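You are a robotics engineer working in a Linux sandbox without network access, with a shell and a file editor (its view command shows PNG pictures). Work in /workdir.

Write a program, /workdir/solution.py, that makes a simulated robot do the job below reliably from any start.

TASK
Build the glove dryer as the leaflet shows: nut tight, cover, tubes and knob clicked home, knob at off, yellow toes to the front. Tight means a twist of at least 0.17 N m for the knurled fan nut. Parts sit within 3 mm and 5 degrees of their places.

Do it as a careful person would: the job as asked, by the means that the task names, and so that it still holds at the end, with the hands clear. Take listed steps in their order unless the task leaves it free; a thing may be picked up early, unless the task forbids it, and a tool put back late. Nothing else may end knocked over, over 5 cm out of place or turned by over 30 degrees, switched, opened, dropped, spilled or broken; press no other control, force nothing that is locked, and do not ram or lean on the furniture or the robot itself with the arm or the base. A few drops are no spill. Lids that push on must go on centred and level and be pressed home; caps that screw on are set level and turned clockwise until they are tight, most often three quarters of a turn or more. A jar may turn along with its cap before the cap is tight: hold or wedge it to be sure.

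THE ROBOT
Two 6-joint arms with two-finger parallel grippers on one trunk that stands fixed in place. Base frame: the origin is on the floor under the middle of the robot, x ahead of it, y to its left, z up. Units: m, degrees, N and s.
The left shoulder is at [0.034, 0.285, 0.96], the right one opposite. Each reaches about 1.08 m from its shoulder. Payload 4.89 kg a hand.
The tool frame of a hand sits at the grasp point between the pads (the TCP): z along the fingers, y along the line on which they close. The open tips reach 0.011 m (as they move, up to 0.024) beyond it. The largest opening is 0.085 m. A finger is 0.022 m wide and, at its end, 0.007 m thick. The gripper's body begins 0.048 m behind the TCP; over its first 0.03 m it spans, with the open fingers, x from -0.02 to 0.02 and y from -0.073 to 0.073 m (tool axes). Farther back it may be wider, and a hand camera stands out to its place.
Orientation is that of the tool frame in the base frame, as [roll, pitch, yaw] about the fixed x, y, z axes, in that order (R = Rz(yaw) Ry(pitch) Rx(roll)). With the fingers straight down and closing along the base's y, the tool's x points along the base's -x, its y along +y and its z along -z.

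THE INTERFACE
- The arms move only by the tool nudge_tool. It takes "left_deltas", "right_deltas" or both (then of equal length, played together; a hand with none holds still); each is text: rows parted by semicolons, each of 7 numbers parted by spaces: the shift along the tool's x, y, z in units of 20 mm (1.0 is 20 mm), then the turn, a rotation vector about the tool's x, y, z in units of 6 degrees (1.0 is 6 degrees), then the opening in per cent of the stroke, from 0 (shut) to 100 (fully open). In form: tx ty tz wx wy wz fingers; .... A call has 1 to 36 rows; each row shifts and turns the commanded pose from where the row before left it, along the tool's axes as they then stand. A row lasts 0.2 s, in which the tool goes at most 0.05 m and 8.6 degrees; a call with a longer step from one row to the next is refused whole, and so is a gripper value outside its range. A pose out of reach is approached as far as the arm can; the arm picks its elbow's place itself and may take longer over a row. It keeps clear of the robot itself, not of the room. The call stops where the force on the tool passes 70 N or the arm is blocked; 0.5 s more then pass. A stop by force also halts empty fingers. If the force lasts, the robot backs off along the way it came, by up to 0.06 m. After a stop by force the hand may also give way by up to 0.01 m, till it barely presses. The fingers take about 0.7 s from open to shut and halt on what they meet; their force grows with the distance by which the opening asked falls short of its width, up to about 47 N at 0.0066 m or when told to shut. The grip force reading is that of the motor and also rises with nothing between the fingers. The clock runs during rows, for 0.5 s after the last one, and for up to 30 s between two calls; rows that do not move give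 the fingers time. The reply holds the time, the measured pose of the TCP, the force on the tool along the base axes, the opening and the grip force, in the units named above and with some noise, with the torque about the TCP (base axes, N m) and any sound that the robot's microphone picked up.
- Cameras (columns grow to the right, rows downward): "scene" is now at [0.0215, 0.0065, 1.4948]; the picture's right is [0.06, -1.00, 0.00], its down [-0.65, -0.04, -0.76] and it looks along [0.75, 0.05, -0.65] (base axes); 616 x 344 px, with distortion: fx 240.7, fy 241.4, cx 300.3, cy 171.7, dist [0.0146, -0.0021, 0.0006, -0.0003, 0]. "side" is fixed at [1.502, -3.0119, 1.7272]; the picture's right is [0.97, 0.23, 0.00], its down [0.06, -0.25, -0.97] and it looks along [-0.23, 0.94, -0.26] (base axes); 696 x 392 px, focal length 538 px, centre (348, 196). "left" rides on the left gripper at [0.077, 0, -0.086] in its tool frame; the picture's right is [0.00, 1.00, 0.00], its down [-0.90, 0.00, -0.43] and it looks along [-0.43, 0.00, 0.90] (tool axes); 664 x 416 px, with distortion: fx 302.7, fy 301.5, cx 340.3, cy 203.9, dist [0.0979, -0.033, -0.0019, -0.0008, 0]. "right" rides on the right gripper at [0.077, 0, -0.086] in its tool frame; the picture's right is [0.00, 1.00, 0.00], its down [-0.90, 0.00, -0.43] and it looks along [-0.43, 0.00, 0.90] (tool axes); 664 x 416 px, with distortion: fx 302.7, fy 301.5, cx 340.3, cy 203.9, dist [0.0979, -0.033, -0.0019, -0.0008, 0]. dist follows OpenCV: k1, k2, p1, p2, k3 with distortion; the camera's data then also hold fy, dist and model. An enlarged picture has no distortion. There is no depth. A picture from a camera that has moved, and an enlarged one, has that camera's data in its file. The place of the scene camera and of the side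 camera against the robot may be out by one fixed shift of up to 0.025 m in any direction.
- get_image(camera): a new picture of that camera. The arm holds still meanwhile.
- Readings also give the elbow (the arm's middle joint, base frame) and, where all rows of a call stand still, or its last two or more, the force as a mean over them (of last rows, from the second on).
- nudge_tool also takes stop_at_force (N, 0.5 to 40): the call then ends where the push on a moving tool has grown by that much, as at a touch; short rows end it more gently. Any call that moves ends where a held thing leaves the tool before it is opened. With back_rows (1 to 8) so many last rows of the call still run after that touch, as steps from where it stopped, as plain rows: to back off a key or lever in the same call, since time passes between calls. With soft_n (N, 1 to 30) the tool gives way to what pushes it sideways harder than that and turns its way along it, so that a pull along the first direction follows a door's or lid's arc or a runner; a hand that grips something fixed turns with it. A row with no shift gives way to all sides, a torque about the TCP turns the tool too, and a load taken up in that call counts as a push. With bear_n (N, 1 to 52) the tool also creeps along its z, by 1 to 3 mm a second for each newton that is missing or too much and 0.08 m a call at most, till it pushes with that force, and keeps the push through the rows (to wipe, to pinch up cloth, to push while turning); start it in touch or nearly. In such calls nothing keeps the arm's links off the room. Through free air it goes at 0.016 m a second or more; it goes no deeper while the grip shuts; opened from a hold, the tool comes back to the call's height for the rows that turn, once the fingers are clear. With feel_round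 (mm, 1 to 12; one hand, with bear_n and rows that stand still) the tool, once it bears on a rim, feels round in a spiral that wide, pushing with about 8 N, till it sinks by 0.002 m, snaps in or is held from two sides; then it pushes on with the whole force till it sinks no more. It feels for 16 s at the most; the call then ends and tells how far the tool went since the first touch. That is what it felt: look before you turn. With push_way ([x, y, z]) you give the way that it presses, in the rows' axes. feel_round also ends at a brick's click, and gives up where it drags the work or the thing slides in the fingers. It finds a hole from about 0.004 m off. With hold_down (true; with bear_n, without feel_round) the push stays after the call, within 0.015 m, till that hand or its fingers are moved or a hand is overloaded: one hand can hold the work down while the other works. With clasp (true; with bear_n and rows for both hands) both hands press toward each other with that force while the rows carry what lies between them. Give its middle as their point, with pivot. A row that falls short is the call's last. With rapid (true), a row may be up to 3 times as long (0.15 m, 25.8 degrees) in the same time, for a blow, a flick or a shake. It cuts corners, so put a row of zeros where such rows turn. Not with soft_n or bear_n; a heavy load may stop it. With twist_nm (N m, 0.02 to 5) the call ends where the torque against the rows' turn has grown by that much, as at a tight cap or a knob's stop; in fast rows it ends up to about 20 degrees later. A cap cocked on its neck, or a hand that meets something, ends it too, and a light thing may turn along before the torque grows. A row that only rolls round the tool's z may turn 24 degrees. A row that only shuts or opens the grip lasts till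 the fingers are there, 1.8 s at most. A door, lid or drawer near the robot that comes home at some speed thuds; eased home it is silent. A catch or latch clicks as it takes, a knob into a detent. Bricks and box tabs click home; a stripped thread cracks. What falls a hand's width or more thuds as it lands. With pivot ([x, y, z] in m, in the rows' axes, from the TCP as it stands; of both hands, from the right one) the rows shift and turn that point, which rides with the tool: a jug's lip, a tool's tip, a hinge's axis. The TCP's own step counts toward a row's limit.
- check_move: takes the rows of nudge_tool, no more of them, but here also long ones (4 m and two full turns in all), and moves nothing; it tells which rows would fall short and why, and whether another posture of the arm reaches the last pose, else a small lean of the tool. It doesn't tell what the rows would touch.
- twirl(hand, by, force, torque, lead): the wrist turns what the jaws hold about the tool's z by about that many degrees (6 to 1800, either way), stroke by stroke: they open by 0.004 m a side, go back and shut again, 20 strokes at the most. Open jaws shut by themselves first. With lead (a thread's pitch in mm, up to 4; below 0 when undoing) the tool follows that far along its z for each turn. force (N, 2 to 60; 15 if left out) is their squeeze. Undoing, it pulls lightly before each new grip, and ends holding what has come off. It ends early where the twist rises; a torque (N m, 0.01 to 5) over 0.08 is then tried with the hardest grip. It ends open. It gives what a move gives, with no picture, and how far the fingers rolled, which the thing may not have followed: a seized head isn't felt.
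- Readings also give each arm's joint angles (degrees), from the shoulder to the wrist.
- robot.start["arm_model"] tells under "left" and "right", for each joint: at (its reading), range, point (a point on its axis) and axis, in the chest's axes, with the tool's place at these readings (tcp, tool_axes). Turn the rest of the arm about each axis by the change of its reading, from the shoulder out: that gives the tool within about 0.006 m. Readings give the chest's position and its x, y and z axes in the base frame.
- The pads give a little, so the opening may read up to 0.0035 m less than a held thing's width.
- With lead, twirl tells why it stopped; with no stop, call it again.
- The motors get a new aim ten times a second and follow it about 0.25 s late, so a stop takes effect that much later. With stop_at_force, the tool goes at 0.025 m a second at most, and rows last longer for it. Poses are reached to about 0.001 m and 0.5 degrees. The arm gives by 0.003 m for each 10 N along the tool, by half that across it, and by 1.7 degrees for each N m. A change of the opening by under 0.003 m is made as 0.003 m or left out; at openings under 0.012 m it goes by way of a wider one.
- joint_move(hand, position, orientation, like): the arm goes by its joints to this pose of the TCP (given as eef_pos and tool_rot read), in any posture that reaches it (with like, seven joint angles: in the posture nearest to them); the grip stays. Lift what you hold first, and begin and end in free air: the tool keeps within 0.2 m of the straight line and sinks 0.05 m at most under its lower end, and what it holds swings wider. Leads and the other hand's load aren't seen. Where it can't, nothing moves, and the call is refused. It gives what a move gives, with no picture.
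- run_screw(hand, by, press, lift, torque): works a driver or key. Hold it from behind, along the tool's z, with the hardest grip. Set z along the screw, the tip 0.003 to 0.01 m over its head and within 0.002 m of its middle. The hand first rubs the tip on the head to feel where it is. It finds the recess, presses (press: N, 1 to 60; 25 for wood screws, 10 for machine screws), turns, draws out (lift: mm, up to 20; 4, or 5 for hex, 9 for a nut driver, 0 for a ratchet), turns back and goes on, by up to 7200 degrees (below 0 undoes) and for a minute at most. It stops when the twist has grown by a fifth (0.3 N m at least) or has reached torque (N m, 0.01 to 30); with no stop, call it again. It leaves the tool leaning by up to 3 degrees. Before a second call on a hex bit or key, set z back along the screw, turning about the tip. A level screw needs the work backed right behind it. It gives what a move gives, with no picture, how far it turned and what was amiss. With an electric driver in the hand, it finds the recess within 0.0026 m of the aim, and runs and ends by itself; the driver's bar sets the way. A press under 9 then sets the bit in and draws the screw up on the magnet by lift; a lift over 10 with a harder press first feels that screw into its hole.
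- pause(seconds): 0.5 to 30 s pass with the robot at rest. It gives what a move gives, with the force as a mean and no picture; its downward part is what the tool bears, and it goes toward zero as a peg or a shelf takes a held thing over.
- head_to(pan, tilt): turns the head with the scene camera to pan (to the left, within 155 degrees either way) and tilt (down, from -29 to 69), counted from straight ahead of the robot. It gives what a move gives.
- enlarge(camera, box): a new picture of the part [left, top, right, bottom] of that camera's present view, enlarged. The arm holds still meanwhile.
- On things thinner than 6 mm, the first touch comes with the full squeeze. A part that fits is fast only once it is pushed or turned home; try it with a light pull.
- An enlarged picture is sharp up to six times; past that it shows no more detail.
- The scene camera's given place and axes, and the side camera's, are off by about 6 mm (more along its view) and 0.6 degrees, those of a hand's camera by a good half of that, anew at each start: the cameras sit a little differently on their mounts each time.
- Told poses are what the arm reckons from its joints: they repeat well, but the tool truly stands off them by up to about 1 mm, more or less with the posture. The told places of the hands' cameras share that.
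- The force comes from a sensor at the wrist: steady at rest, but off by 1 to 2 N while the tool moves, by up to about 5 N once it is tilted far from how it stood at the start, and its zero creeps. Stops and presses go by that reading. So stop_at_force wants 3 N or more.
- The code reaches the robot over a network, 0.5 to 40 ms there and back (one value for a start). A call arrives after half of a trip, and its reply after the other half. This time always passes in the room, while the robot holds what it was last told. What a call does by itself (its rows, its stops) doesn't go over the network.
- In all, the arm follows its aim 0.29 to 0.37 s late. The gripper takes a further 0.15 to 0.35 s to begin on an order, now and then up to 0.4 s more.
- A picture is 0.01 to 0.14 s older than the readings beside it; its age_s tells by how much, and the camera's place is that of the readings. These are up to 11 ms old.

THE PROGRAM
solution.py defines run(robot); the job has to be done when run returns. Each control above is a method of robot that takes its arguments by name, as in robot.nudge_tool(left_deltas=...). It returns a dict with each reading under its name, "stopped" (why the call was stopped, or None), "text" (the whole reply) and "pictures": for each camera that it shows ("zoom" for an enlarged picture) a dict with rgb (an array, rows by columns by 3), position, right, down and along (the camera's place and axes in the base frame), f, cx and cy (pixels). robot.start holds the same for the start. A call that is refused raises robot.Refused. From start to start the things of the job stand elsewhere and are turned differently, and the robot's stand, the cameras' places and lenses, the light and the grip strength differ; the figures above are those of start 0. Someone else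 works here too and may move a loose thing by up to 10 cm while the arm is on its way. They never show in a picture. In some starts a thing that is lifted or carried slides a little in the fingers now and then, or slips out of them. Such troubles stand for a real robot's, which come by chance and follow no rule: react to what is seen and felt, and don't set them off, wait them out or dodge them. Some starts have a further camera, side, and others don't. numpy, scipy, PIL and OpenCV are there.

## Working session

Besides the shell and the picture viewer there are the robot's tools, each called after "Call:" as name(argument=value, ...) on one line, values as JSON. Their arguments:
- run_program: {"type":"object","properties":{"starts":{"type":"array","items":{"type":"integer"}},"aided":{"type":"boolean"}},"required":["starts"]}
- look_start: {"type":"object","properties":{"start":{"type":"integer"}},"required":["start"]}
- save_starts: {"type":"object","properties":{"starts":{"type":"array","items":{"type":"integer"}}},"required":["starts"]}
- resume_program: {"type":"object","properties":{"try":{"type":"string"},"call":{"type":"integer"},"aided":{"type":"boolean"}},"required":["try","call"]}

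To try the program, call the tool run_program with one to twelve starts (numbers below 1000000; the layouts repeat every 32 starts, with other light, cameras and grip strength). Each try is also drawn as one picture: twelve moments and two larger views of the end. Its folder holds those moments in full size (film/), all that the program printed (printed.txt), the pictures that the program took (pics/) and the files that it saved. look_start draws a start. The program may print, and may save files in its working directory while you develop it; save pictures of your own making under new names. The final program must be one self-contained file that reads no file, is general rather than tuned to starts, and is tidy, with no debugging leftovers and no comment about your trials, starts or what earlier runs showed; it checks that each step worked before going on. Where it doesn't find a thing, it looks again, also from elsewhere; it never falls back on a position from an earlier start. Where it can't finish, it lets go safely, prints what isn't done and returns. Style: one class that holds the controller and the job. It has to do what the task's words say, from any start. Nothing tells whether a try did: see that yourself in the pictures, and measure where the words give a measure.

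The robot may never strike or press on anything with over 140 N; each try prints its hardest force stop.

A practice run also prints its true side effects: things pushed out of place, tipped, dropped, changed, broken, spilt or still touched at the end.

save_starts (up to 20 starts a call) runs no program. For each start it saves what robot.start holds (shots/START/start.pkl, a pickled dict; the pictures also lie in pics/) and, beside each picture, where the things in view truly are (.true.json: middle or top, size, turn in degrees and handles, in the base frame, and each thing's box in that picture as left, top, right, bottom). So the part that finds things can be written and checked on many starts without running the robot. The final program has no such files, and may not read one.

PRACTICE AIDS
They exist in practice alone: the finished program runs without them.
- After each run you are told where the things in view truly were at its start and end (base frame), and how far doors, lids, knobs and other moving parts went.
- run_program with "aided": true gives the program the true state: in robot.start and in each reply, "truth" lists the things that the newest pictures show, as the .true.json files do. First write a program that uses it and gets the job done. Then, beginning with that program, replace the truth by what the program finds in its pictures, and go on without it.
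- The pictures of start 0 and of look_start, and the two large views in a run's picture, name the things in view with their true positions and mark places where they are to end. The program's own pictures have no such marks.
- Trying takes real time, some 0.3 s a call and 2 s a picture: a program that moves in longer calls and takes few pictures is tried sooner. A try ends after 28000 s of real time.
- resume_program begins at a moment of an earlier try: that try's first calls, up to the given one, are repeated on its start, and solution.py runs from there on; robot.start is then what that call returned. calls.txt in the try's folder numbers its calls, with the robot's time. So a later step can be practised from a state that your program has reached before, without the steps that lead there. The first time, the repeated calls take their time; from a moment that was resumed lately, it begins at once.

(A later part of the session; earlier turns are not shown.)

View /tmp/a.png

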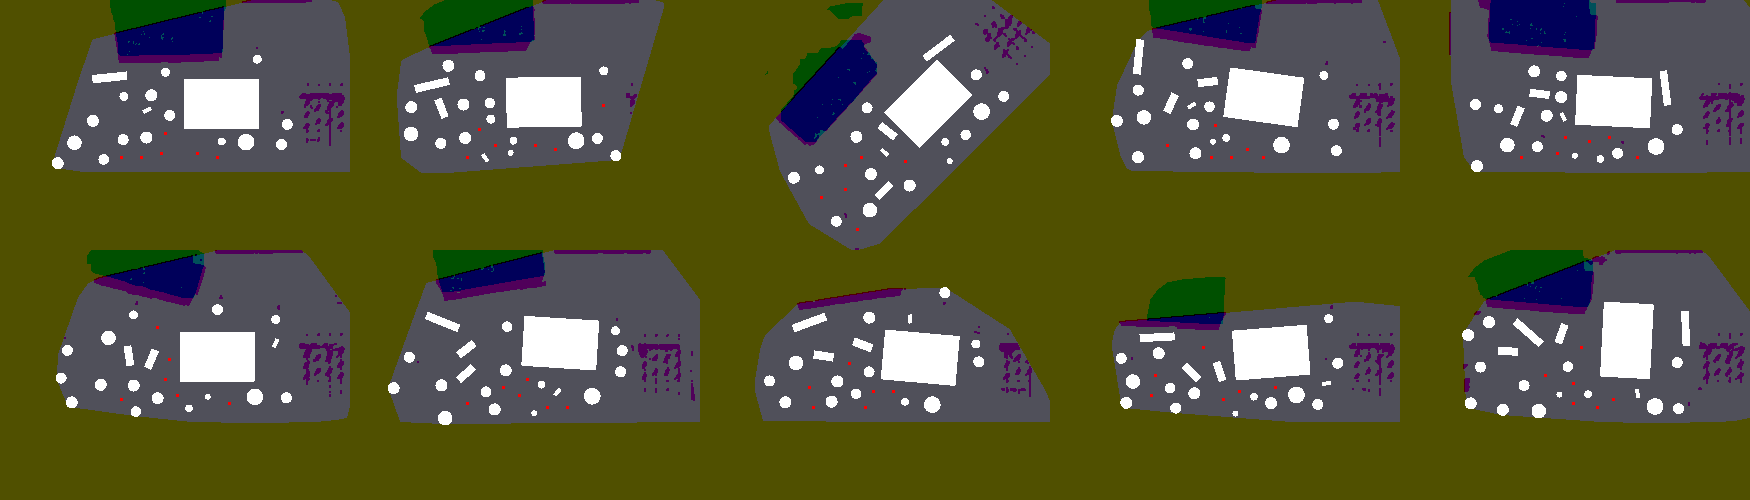

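```bash
cd /workdir && wc -l src/* dev/*.py
```

```text
   146 src/a_geom.py
   218 src/b_mesh.py
   163 src/c_parts.py
   320 src/d_find.py
   169 src/e_plan.py
   466 src/f_job.py
    14 dev/e1.py
    21 dev/e2.py
    34 dev/e3.py
    19 dev/e4.py
    42 dev/e5.py
    52 dev/e6.py
    65 dev/e7.py
    19 dev/e8.py
    23 dev/fitdims.py
    42 dev/fitparts.py
    62 dev/lib0.py
    55 dev/lib1.py
    14 dev/rect.py
    45 dev/shape.py
    14 dev/sheet.py
    23 dev/t_find.py
    27 dev/t_job.py
    19 dev/t_plan.py
    35 dev/vis.py
  2107 total
```

```bash
cd /workdir && cat src/a_geom.py src/b_mesh.py
```

```text
import functools
from types import SimpleNamespace as Record

import cv2
import numpy as np
from scipy.spatial.transform import Rotation

MM = 0.001
HANDS = ("left", "right")


# --------------------------------------------------------------------------------------
# Poses: 4 x 4 matrices, angles in degrees. Most functions also take stacks of them.
# --------------------------------------------------------------------------------------

def shift(x=0.0, y=0.0, z=0.0):
    x, y, z = np.broadcast_arrays(x, y, z)
    pose = np.tile(np.eye(4), x.shape + (1, 1))
    pose[..., :3, 3] = np.stack([x, y, z], -1)
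    return pose


def turn(axis, degrees):
    angle = np.radians(degrees)
    i, j = {"x": (1, 2), "y": (2, 0), "z": (0, 1)}[axis]
    pose = np.tile(np.eye(4), np.shape(angle) + (1, 1))
    pose[..., i, i] = pose[..., j, j] = np.cos(angle)
    pose[..., j, i] = np.sin(angle)
    pose[..., i, j] = -np.sin(angle)
    return pose


def twist(values):
    """The pose with this shift (m) and rotation vector (degrees)."""
    pose = shift(*values[:3])
    pose[:3, :3] = Rotation.from_rotvec(values[3:6], degrees=True).as_matrix()
    return pose


def untwist(pose):
    return np.r_[pose[:3, 3], Rotation.from_matrix(pose[:3, :3]).as_rotvec(degrees=True)]


def inverse(pose):
    return np.linalg.inv(pose)


def apply(pose, points):
    """The points (n x 3) moved by a pose, or by each pose of a stack."""
    return np.asarray(points) @ np.swapaxes(pose[..., :3, :3], -1, -2) + pose[..., None, :3, 3]


def norm(vectors):
    return np.linalg.norm(vectors, axis=-1)


def unit(vectors):
    return vectors / np.maximum(norm(vectors), 1e-12)[..., None]


def dot(first, second):
    return (first * second).sum(-1)


def wrap(degrees, period=360.0):
    return (degrees + period / 2) % period - period / 2


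def heading(vector):
    return np.degrees(np.arctan2(vector[..., 1], vector[..., 0]))


def lean(pose):
    """The angle between a pose's z axis and the vertical."""
    return np.degrees(np.arccos(np.clip(pose[..., 2, 2], -1, 1)))


def level(pose):
    """The pose's turn without its lean."""
    return turn("z", heading(pose[:3, 0])) @ turn("x", 180 * (pose[2, 2] < 0))


def hand_down(yaw=0.0, tilt=0.0):
    """Fingers down, then tipped toward the heading yaw; the camera is on the side facing away."""
    return turn("z", yaw) @ turn("y", 180.0 - np.asarray(tilt, float))


# --------------------------------------------------------------------------------------
# The arms. The left one is the mirror image of the right one.
# --------------------------------------------------------------------------------------

ARM_ROOT = np.array([0.06, -0.42, 0.96])
UPPER_ARM, FOREARM, WRIST_ASIDE, WRIST_AHEAD, HAND_LENGTH = 0.425, 0.392, 0.134, 0.0998, 0.2422
JOINT_LOW = np.array([-100.0, -60.0, 8.0, -40.0, 22.0, -171.0])
JOINT_HIGH = np.array([100.0, 105.0, 150.0, 265.0, 158.0, 171.0])
MIRROR = np.diag([1.0, -1.0, 1.0, 1.0])
UP = np.array([0.0, 0.0, 1.0])


def as_right_arm(hand, pose):
    return MIRROR @ pose @ MIRROR if hand == "left" else pose


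def arm_plane(point, aside):
    """Swing angle and axes of the arm's plane when the point lies so far to the side of it."""
    offset = point - ARM_ROOT
    swing = np.arctan2(offset[..., 1], offset[..., 0]) - np.arcsin(
        np.clip(aside / np.maximum(norm(offset[..., :2]), 1e-6), -1, 1))
    ahead = np.stack([np.cos(swing), np.sin(swing), 0 * swing], -1)
    return swing, ahead, np.cross(UP, ahead)


def solve_arm(hand, pose):
    """Joint angles for tool poses, whether they are usable, and the chain of joint centres."""
    pose = as_right_arm(hand, pose)
    tool_x, tool_z = pose[..., :3, 0], pose[..., :3, 2]
    wrist3 = pose[..., :3, 3] - HAND_LENGTH * tool_z
    swing, ahead, left = arm_plane(wrist3, WRIST_ASIDE)
    bend = np.arccos(np.clip(dot(tool_z, left), -1, 1))
    pitch = np.arctan2(dot(tool_z, ahead), -tool_z[..., 2])
    link = np.cos(pitch)[..., None] * ahead + np.sin(pitch)[..., None] * UP
    roll = np.arctan2(dot(np.cross(-link, tool_x), tool_z), dot(-link, tool_x))
    wrist2 = wrist3 - WRIST_AHEAD * link
    wrist1 = wrist2 - WRIST_ASIDE * left
    out, high = dot(wrist1 - ARM_ROOT, ahead), wrist1[..., 2] - ARM_ROOT[2]
    cosine = (out ** 2 + high ** 2 - UPPER_ARM ** 2 - FOREARM ** 2) / (2 * UPPER_ARM * FOREARM)
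    elbow = np.arccos(np.clip(cosine, -1, 1))
    shoulder = np.arctan2(out, high) - np.arctan2(FOREARM * np.sin(elbow),
                                                  UPPER_ARM + FOREARM * np.cos(elbow))
    joints = np.degrees(np.stack([swing, shoulder, elbow, shoulder + elbow + pitch, bend, roll], -1))
    usable = ((joints > JOINT_LOW) & (joints < JOINT_HIGH)).all(-1)
    middle = ARM_ROOT + UPPER_ARM * (np.sin(shoulder)[..., None] * ahead + np.cos(shoulder)[..., None] * UP)
    chain = np.stack([middle, wrist1, wrist2, wrist3], -2)
    return joints, usable, chain * [1, -1, 1] if hand == "left" else chain


def blend(hand, start, end, shares):
    """Tool poses on the straight line from start to end, the wrist's joints turning evenly."""
    ends = np.stack([start, end])
    joints = solve_arm(hand, ends)[0]
    wrists = np.stack([joints[:, 3] - joints[:, 1] - joints[:, 2], joints[:, 4], joints[:, 5]], -1)
    values = np.hstack([as_right_arm(hand, ends)[:, :3, 3], wrists])
    x, y, z, pitch, bend, roll = (values[0] + np.outer(shares, values[1] - values[0])).T
    swing = arm_plane(np.stack([x, y, z], -1), WRIST_ASIDE + HAND_LENGTH * np.cos(np.radians(bend)))[0]
    poses = shift(x, y, z) @ hand_down(np.degrees(swing), pitch) @ turn("x", bend - 90) @ turn("z", roll)
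    return as_right_arm(hand, poses)


# --------------------------------------------------------------------------------------
# Shapes: meshes for seeing, lumps for keeping clear. Measures are given in millimetres.
# --------------------------------------------------------------------------------------

def loft(rings, paint, at=(0, 0, 0), sides=40):
    """A skin through level rings, listed up the outside and down the inside.

    A ring is (height, radius) or (height, half width in x, half width in y, shift in y).
    There is one paint for all, or one for each band. With four sides the rings are rectangles.
    """
    angles = (np.arange(sides) + 0.5) * 2 * np.pi / sides
    circle = np.stack([np.cos(angles), np.sin(angles)], -1) * (2 ** 0.5 if sides == 4 else 1)
    corners = []
    for ring in rings:
        height, half_x, half_y, centre_y = ring if len(ring) == 4 else (*ring, ring[1], 0)
        corners.append(np.c_[circle * [half_x, half_y] + [0, centre_y], np.full(sides, height)] + at)
    paints = paint.split()
    triangles, painted = [], []
    for band, (low, high) in enumerate(zip(corners, corners[1:])):
        low_next, high_next = np.roll(low, -1, 0), np.roll(high, -1, 0)
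        triangles += [np.stack([low, low_next, high_next], 1), np.stack([low, high_next, high], 1)]
        painted += [paints[band % len(paints)]] * (2 * sides)
    return np.concatenate(triangles) * MM, np.array(painted)


def block(half_x, half_y, bottom, top, paint, at=(0, 0, 0)):
    rings = [(bottom, 0), (bottom, half_x, half_y, 0), (top, half_x, half_y, 0), (top, 0)]
    return loft(rings, paint, at, 4)


def patch(half_x, half_y, paint, at):
    """A level rectangle of paint."""
    return loft([(0, half_x, half_y, 0), (0, 0)], paint, at, 4)


def moved(pose, skin):
    return apply(pose, skin[0]), skin[1]


def solid(*skins):
    """One mesh of several skins, with the edges that show as lines from any side."""
    triangles = np.concatenate([skin[0] for skin in skins])
    paints = np.concatenate([skin[1] for skin in skins])
    normals = np.cross(triangles[:, 1] - triangles[:, 0], triangles[:, 2] - triangles[:, 0])
    real = norm(normals) > 1e-10
    triangles, paints, normals = triangles[real], paints[real], normals[real]
    areas, normals = norm(normals) / 2, unit(normals)
    corners, index = np.unique(triangles.reshape(-1, 3).round(7), axis=0, return_inverse=True)
    faces_at = {}
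    for face, (a, b, c) in enumerate(index.reshape(-1, 3).tolist()):
        for edge in ((a, b), (b, c), (c, a)):
            faces_at.setdefault(tuple(sorted(edge)), []).append(face)
    first, second = np.array([(faces[0], faces[-1]) for faces in faces_at.values()]).T
    sharp = dot(normals[first], normals[second]) < np.cos(np.radians(40))
    return Record(skin=(triangles, paints), triangles=triangles, paints=paints, normals=normals,
                  areas=areas, corners=corners, centre=(corners.min(0) + corners.max(0)) / 2,
                  edges=corners[np.array(list(faces_at))], first=first, second=second,
                  lines=sharp | (paints[first] != paints[second]) | (first == second))


def surface_points(mesh, faces, count):
    """Points spread evenly over these faces of a mesh, and the normals there."""
    total = np.cumsum(mesh.areas[faces])
    chosen = faces[np.searchsorted(total, total[-1] * (np.arange(count) + 0.5) / count)]
    shares = np.random.default_rng(0).dirichlet([1.5, 1.5, 1.5], count)
    return (mesh.triangles[chosen] * shares[..., None]).sum(1), mesh.normals[chosen]


def lump(half_x, half_y, bottom, top, rounding=None, at=(0, 0)):
    """A box with rounded upright edges, fully round if no rounding is given: its pose and measures."""
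    rounding = min(half_x, half_y) if rounding is None else rounding
    return (shift(at[0] * MM, at[1] * MM, (bottom + top) / 2 * MM),
            np.array([half_x, half_y, (top - bottom) / 2, rounding]) * MM)


def lumps_at(pose, lumps):
    return [(pose @ place, size) for place, size in lumps]


def distance_to(lumps, points):
    """The distance from each point to the nearest lump; below zero inside one."""
    x, y, z = np.ascontiguousarray(np.moveaxis(points, -1, 0), np.float32)
    least = np.full(x.shape, 1.0, np.float32)
    for place, size in lumps:
        *halves, rounding = size.tolist()
        a, b, c = (np.abs(row[0] * x + row[1] * y + row[2] * z + row[3]) - half
                   for row, half in zip(inverse(place).tolist(), halves))
        side = corner_distance(a + rounding, b + rounding) - rounding
        least = np.minimum(least, corner_distance(side, c))
    return least


def corner_distance(first, second):
    """The distance to a right-angled corner from the distances to its two faces."""
    outside = np.sqrt(np.maximum(first, 0) ** 2 + np.maximum(second, 0) ** 2)
    return outside + np.minimum(np.maximum(first, second), 0)


def facing(mesh, pose):
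    """Which faces of a mesh, posed in the camera's frame, look toward the camera."""
    return dot(mesh.normals, inverse(pose)[:3, 3] - mesh.triangles[:, 0]) > 1e-7


def covered(points, triangles):
    """Which points lie behind a triangle, all in the camera's frame."""
    triangles = triangles[np.abs(np.linalg.det(triangles)) > 1e-14]
    if not len(triangles) or not len(points):
        return np.zeros(len(points), bool)
    a, b, c = (points.astype(np.float32) @ part
               for part in np.linalg.inv(triangles).astype(np.float32).transpose(2, 1, 0))
    behind = a + b + c > 1 + 1.2 * MM / norm(points)[:, None]
    return ((a > 0) & (b > 0) & (c > 0) & behind).any(1)


# --------------------------------------------------------------------------------------
# Fitting meshes to the edges in pictures
# --------------------------------------------------------------------------------------

def project(view, points):
    """Pixels of points in the camera's frame."""
    return points[..., :2] / np.maximum(points[..., 2:], 0.01) * view.focal + view.centre


def in_sight(view, pixels):
    return ((pixels > 3) & (pixels < view.size - 4)).all(-1)


def sample(picture, pixels):
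    flat = pixels.reshape(len(pixels), -1, 2).astype(np.float32)
    values = cv2.remap(picture, flat, None, cv2.INTER_LINEAR, borderMode=cv2.BORDER_REPLICATE)
    return values.reshape(pixels.shape[:-1] + picture.shape[2:]).astype(np.float32)


def outline(mesh, pose, view, count, screens):
    """Points on the edges of a mesh that show in a view, with their normals in the picture."""
    front = facing(mesh, pose)
    edges = mesh.edges[(front[mesh.first] != front[mesh.second]) | (mesh.lines & front[mesh.first])]
    ends = project(view, apply(pose, edges))
    lengths = np.minimum(norm(ends[:, 1] - ends[:, 0]), 2000) + 1e-9
    total = np.cumsum(lengths)
    marks = np.arange(1.0, total[-1], max(2.0, total[-1] / (12 * count))) if len(total) else np.zeros(0)
    which = np.searchsorted(total, marks)
    share = ((total[which] - marks) / lengths[which])[:, None]
    points = edges[which, 0] * share + edges[which, 1] * (1 - share)
    keep = np.flatnonzero(in_sight(view, project(view, apply(pose, points))))
    keep = keep[::len(keep) // count + 1]
    walls = np.concatenate([apply(pose, mesh.triangles[front]), screens])
    keep = keep[~covered(apply(pose, points[keep]), walls)]
    along = unit(ends[which[keep], 1] - ends[which[keep], 0])
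    return points[keep], along[:, ::-1] * [1, -1]


def edges_near(view, pixels, normals, step):
    """The four clearest edges within six steps of each pixel: offsets and strengths (0 to 1)."""
    offsets = np.arange(-8, 9) * step
    line = pixels[:, None] + offsets[:, None] * normals[:, None]
    aside = 1.5 * step * (normals[:, ::-1] * [1, -1])[:, None]
    strip = sum(sample(view.pyramid[step], (line + k * aside) / step) for k in (-1, 0, 1)) / 3
    slope = norm(strip[:, 2:] - strip[:, :-2]) / (1 + strip[:, 1:-1].mean(-1) / 150)
    before, here, after = slope[:, :-2], slope[:, 1:-1], slope[:, 2:]
    peaks = np.where((here > before) & (here >= after), here, 0)
    places = offsets[2:-2] + step * 0.5 * (before - after) / np.minimum(before - 2 * here + after, -1e-3)
    best = np.argsort(-peaks, 1)[:, :4]
    peaks = np.take_along_axis(peaks, best, 1)
    return np.where(peaks > 0, np.take_along_axis(places, best, 1), 0), peaks ** 2 / (peaks ** 2 + 14.0 ** 2)


def settle(slopes, offsets, strengths, so_far, step):
    """The change of the values (in spreads) that brings the outline's points onto edges near them."""
    def votes(changes, width):
        misses = offsets - (changes @ slopes.T)[..., None]
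        return strengths * np.exp(-0.5 * (misses / (width * step)) ** 2)

    def merit(changes, width):
        return votes(changes, width).max(-1).sum(-1) - 0.5 * norm(changes + so_far) ** 2

    def descend(change, widths):
        for width in widths:
            weights = votes(change, width)
            weights /= (weights.sum(1, keepdims=True) + 0.25) * (2 * width * step) ** 2
            firmness = (slopes.T * weights.sum(1)) @ slopes + np.eye(len(change))
            change = np.linalg.solve(firmness, slopes.T @ (weights * offsets).sum(1) - so_far)
        return change

    guesses = np.random.default_rng(0).normal(size=(60, len(so_far))) * np.linspace(0, 1.2, 60)[:, None]
    changes = np.stack([descend(0 * so_far, (3.5, 3.0, 2.5, 2.0, 1.6, 1.3, 1.0, 0.8, 0.8)),
                        descend(guesses[np.argmax(merit(guesses, 1.0))], (1.3, 1.0, 1.0, 0.8, 0.8))])
    change = changes[np.argmax(merit(changes, 0.8))]
    return change, votes(change, 1.2).max(-1).mean()


def fit(sightings, spread, steps, count):
    """The values that lay meshes best on the edges in pictures, and how well they then lie.

    A sighting has a mesh, a view, screens that hide parts of it, and place(values): the mesh's
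    pose in the camera's frame. spread tells how far each value is expected to be from zero;
    steps are the pixel scales to go through, coarse to fine.
    """
    spread = np.asarray(spread, float)
    values, support, seen = np.zeros(len(spread)), 0.0, 0
    for step in steps:
        measures = []
        for sighting in sightings:
            view, pose = sighting.view, sighting.place(values)
            points, normals = outline(sighting.mesh, pose, view, count, sighting.screens)
            if len(points) > 3:
                pixels = project(view, apply(pose, points))
                nudged = np.stack([sighting.place(values + nudge) for nudge in np.diag(spread * 1e-3)])
                slopes = dot(project(view, apply(nudged, points)) - pixels, normals).T * 1e3
                measures.append((slopes, *edges_near(view, pixels, normals, step)))
        if not measures:
            return Record(values=values, support=0.0, seen=0)
        slopes, offsets, strengths = map(np.concatenate, zip(*measures))
        change, support = settle(slopes, offsets, strengths, values / spread, step)
        values, seen = values + change * spread, len(slopes)
    return Record(values=values, support=support, seen=seen)
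```

```bash
cd /workdir && cat src/c_parts.py
```

```text
# --------------------------------------------------------------------------------------
# The gripper
# --------------------------------------------------------------------------------------

STROKE, PLAY = 0.085, 0.014
FINGER_BALLS = 12
CAMERA_MOUNT = shift(0.077, 0, -0.086) @ turn("y", -25.5) @ turn("z", 90)


def finger_reach(opening):
    """How far the finger tips reach beyond the tool's point."""
    return np.sqrt(0.0575 ** 2 - (opening / 2 - 0.0055) ** 2) - 0.033


def finger_screens(opening):
    """Triangles, in the tool's frame, behind which the hand's camera sees nothing."""
    half, tip = opening / 2 / MM, finger_reach(opening) / MM
    skins = [block(12, 7.5, tip - 45, tip + 1, "dark", (0, side * (half + 7), 0)) for side in (-1, 1)]
    skins += [block(17, 24, tip - 85, tip - 38, "dark", (0, side * (half + 16), 0)) for side in (-1, 1)]
    return np.concatenate([skin[0] for skin in skins])


def hand_balls(opening):
    """Balls (x, y, z, radius in the tool's frame) that fill the hand, the finger ends first."""
    half, tip = opening / 2 / MM, finger_reach(opening) / MM
    pairs = [(x, y) for x in (-1, 1) for y in (-1, 1)]
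    ends = [(7.5 * x, y * (half + 3.5), tip - 3.5, 3.8) for x, y in pairs]
    ends += [(4.5 * x, y * (half + 6.5), tip - back, 7.5) for x, y in pairs for back in (13, 28)]
    rest = [(5 * x, y * (half + 6), tip - 44, 11) for x, y in pairs]
    for y in (-1, 1):
        rest += [(0, y * (half + 22), tip - 54, 15), (0, y * (half / 2 + 42), -59, 17), (0, y * 52, -80, 21)]
    rest += [(0, 0, -88, 42), (0, 0, -125, 46), (0, 0, -160, 46), (0, 0, -200, 48),
             (85, 0, -90, 24), (55, 0, -105, 18), (-42, 0, -90, 26)]
    return np.array(ends + rest) * MM


# --------------------------------------------------------------------------------------
# The dryer's parts. Each has its origin under its axis and stands along z as it is built in.
# The base's front is toward its -y.
# --------------------------------------------------------------------------------------

ALL_ROUND = np.arange(0, 360, 15)
ACROSS_X, ACROSS_Y = (90, 270), (0, 180)
DECK = 61
FRONT_SPIGOTS, REAR_SPIGOTS = [(-110, -52), (110, -52)], [(-95, 55), (95, 55)]
SHORT, LONG = 80, 140


def grips(width, height, depth, yaws, tilts=(0, 10, 20, 30, 40, 50), squeeze=0, penalty=0.0):
    """Ways to pinch a part's axis at that height, so deep between the pads, with the jaws level."""
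    found = []
    for yaw in yaws:
        for tilt in sorted({*tilts, *(-tilt for tilt in tilts)}):
            pinch = shift(0, 0, (height + 2 * abs(np.sin(np.radians(tilt)))) * MM) @ hand_down(yaw, tilt)
            aside = -np.clip(tilt / 4, -5, 5) * MM
            found.append(Record(pose=pinch @ shift(aside, 0, depth * MM - finger_reach(width * MM)),
                                width=width * MM, squeeze=squeeze * MM, penalty=penalty))
    return found


def kind(name, colour, skins, lumps, holds=(), period=0, push=10, presses=(), two_ended=False, lying=()):
    """A kind of part. It looks the same after a turn by period (0: it is round), and push (N) seats it.

    A part that has to click home has presses: ways to set the finger tips on its top.
    """
    mesh = solid(*skins)
    spins = turn("z", np.arange(0, 360, period) if period else ALL_ROUND)
    if two_ended:
        spins = np.concatenate([spins, spins @ shift(0, 0, 2 * mesh.centre[2]) @ turn("x", 180)])
    rests = [Record(pose=np.eye(4), period=period)]
    for tipped in lying:
        corners = apply(tipped, mesh.corners)
        middle = (corners.min(0) + corners.max(0)) / 2
        rests.append(Record(pose=shift(-middle[0], -middle[1], -corners[:, 2].min()) @ tipped,
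                            period=180 if two_ended else 360))
    return Record(name=name, colour=colour, mesh=mesh, lumps=lumps, grips=holds, period=period, spins=spins,
                  push=push, presses=presses, rests=rests)


def base_kind():
    bends = np.radians([0, 30, 60, 90])
    rim = [(4.5 * (1 - np.cos(bend)), 4.5 * (1 - np.sin(bend))) for bend in bends]
    rim += [(DECK - height, inset) for height, inset in rim[::-1]]
    skins = [loft([(height, 150 - inset, 100 - inset, 0) for height, inset in rim] + [(DECK, 0)], "green", sides=4),
             loft([(DECK, 23.2), (64, 23.2), (65, 22.2), (65, 0)], "dark"),
             loft([(65, 3), (94, 3), (94, 0)], "metal", sides=12),
             loft([(DECK, 2.5), (71, 2.5), (71, 0)], "metal", (0, -68, 0), 12),
             loft([(DECK, 23, 12, 0), (79, 23, 12, 0), (79, 20.5, 10, 0), (62, 19.5, 9, 0), (62, 0)],
                  "green", (0, 72, 0), 4)]
    lumps = [lump(150, 100, 0, DECK, 4), lump(3, 3, DECK, 94), lump(23, 12, DECK, 79, 1, (0, 72))]
    for x, y in FRONT_SPIGOTS + REAR_SPIGOTS:
        skins.append(loft([(DECK, 14.9), (87, 14.9), (91, 12.8), (91, 11.4), (91, 0)],
                          "green green green grille", (x, y, 0), 24))
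        lumps.append(lump(15, 15, DECK, 91, at=(x, y)))
    return kind("base", "green", skins, lumps, period=360)


def ring(outer, inner, height, paint):
    return loft([(0, inner), (0, outer), (height, outer), (height, inner), (0, inner)], paint)


def tube_kind(name, length):
    holds = grips(36, length - 26, 13, [0], (0, 15, 30, 40, 50, 60, 75, 90))
    return kind(name, "plain", [ring(18, 15.1, length, "plain")], [lump(18, 18, 0, length)], holds,
                push=37, presses=grips(26, length + 4, 4, [0]), two_ended=True, lying=[turn("y", 90)])


BASE = base_kind()
FAN = kind("fan", "plain",
           [loft([(0, 3), (0, 21), (18, 21), (18, 16), (18, 8.1), (18, 3), (0, 3)],
                 "plain blades plain blades plain plain")],
           [lump(21, 21, 0, 18)], grips(42, 6, 4, [0]))
NUT = kind("fan nut", "yellow",
           [loft([(0, 3), (0, 9), (1, 9), (1, 12), (11, 12), (11, 3), (0, 3)], "yellow")],
           [lump(12, 12, 0, 11)], grips(24.5, 6, 4, [0]), push=6)
FILTER = kind("filter", "plain", [ring(29, 23.2, 38, "plain pleats")], [lump(29, 29, 0, 38)],
              grips(58, 22, 8, [0], squeeze=54), push=6, two_ended=True)
COVER = kind("cover", "dark",
             [loft([(0, 0), (0, 33.2), (8, 33.2), (35, 33.2), (43, 33.2), (45, 31.2), (45, 11.3), (61, 11.3), (61, 0)],
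                   "dark dark slots dark dark dark dark dark")],
             [lump(33.2, 33.2, 0, 45), lump(11.5, 11.5, 45, 61)], grips(23.6, 52, 4, [0]),
             push=37, presses=grips(0, 65, 4, [0]))
KNOB = kind("knob", "plain",
            [loft([(0, 0), (0, 15.7), (16, 14), (16, 0)], "plain"), patch(1.3, 6.3, "red", (0, 7.2, 16.1))],
            [lump(15.5, 15.5, 0, 16)], grips(30, 9, 4, ALL_ROUND), period=360,
            push=44, presses=grips(0, 20, 4, ALL_ROUND))
CARTRIDGE = kind("cartridge", "purple", [block(17.7, 7.7, 0, 40, "purple")], [lump(18, 8, 0, 40, 1)],
                 grips(16, 32, 7, ACROSS_Y) + grips(36, 32, 7, ACROSS_X), period=180, push=25, two_ended=True)
COLLAR = kind("collar", "orange", [ring(24, 15.4, 12, "orange")], [lump(24, 24, 0, 12)],
              grips(48, 6, 4, [0], squeeze=44.5), push=5, two_ended=True)
SHORT_TUBE, LONG_TUBE = tube_kind("short tube", SHORT), tube_kind("long tube", LONG)
GLOVE = kind("glove nozzle", "blue",
             [loft([(0, 0), (0, 22), (20, 22), (30, 23.6, 16.3, 0), (44, 26.7, 9, 0), (68, 26.7, 7.6, 0),
                    (78, 22, 6.3, 0), (83, 13, 5, 0), (83, 0)], "blue")],
             [lump(22, 22, 0, 28), lump(27, 10, 28, 83)],
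             grips(17, 60, 10, ACROSS_Y) + grips(53.5, 58, 10, ACROSS_X, penalty=1.0), period=180)
BOOT = kind("boot nozzle", "yellow",
            [loft([(0, 0), (0, 22), (20, 22), (32, 21.5, 23.3, -2), (44, 21, 30.8, -10.7), (54, 19.5, 35, -17),
                   (58.5, 16.6, 32.6, -17), (60, 14, 30, -17), (60, 0, 0, -17)], "yellow")]
            + [patch(9, 1.3, "stripe", (0, y, 60.1)) for y in range(2, -39, -8)],
            [lump(22, 22, 0, 38), lump(21, 36, 38, 60, at=(0, -15))],
            grips(43, 35, 9, ACROSS_X), period=360)


def site(part_kind, x, y, seat, entry):
    """A part's place on the base: its foot rests at the height seat and first meets its mate at entry."""
    return Record(kind=part_kind, pose=shift(x * MM, y * MM, seat * MM), travel=(entry - seat) * MM, filled=False)


def leaflet_steps():
    """The places to fill, step by step as the leaflet orders them."""
    return [[site(FAN, 0, 0, 65, 94)],
            [site(NUT, 0, 0, 83, 94)],
            [site(FILTER, 0, 0, DECK, 94)],
            [site(COVER, 0, 0, DECK, 99)],
            [site(KNOB, 0, -68, DECK, 71), site(CARTRIDGE, 0, 72, 62, 79)],
            [site(COLLAR, x, y, DECK, 91) for x, y in FRONT_SPIGOTS + REAR_SPIGOTS],
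            [site(SHORT_TUBE, x, y, 73, 91) for x, y in FRONT_SPIGOTS]
            + [site(LONG_TUBE, x, y, 73, 91) for x, y in REAR_SPIGOTS],
            [site(GLOVE, x, y, 53 + SHORT, 73 + SHORT) for x, y in FRONT_SPIGOTS]
            + [site(BOOT, x, y, 53 + LONG, 73 + LONG) for x, y in REAR_SPIGOTS]]
```

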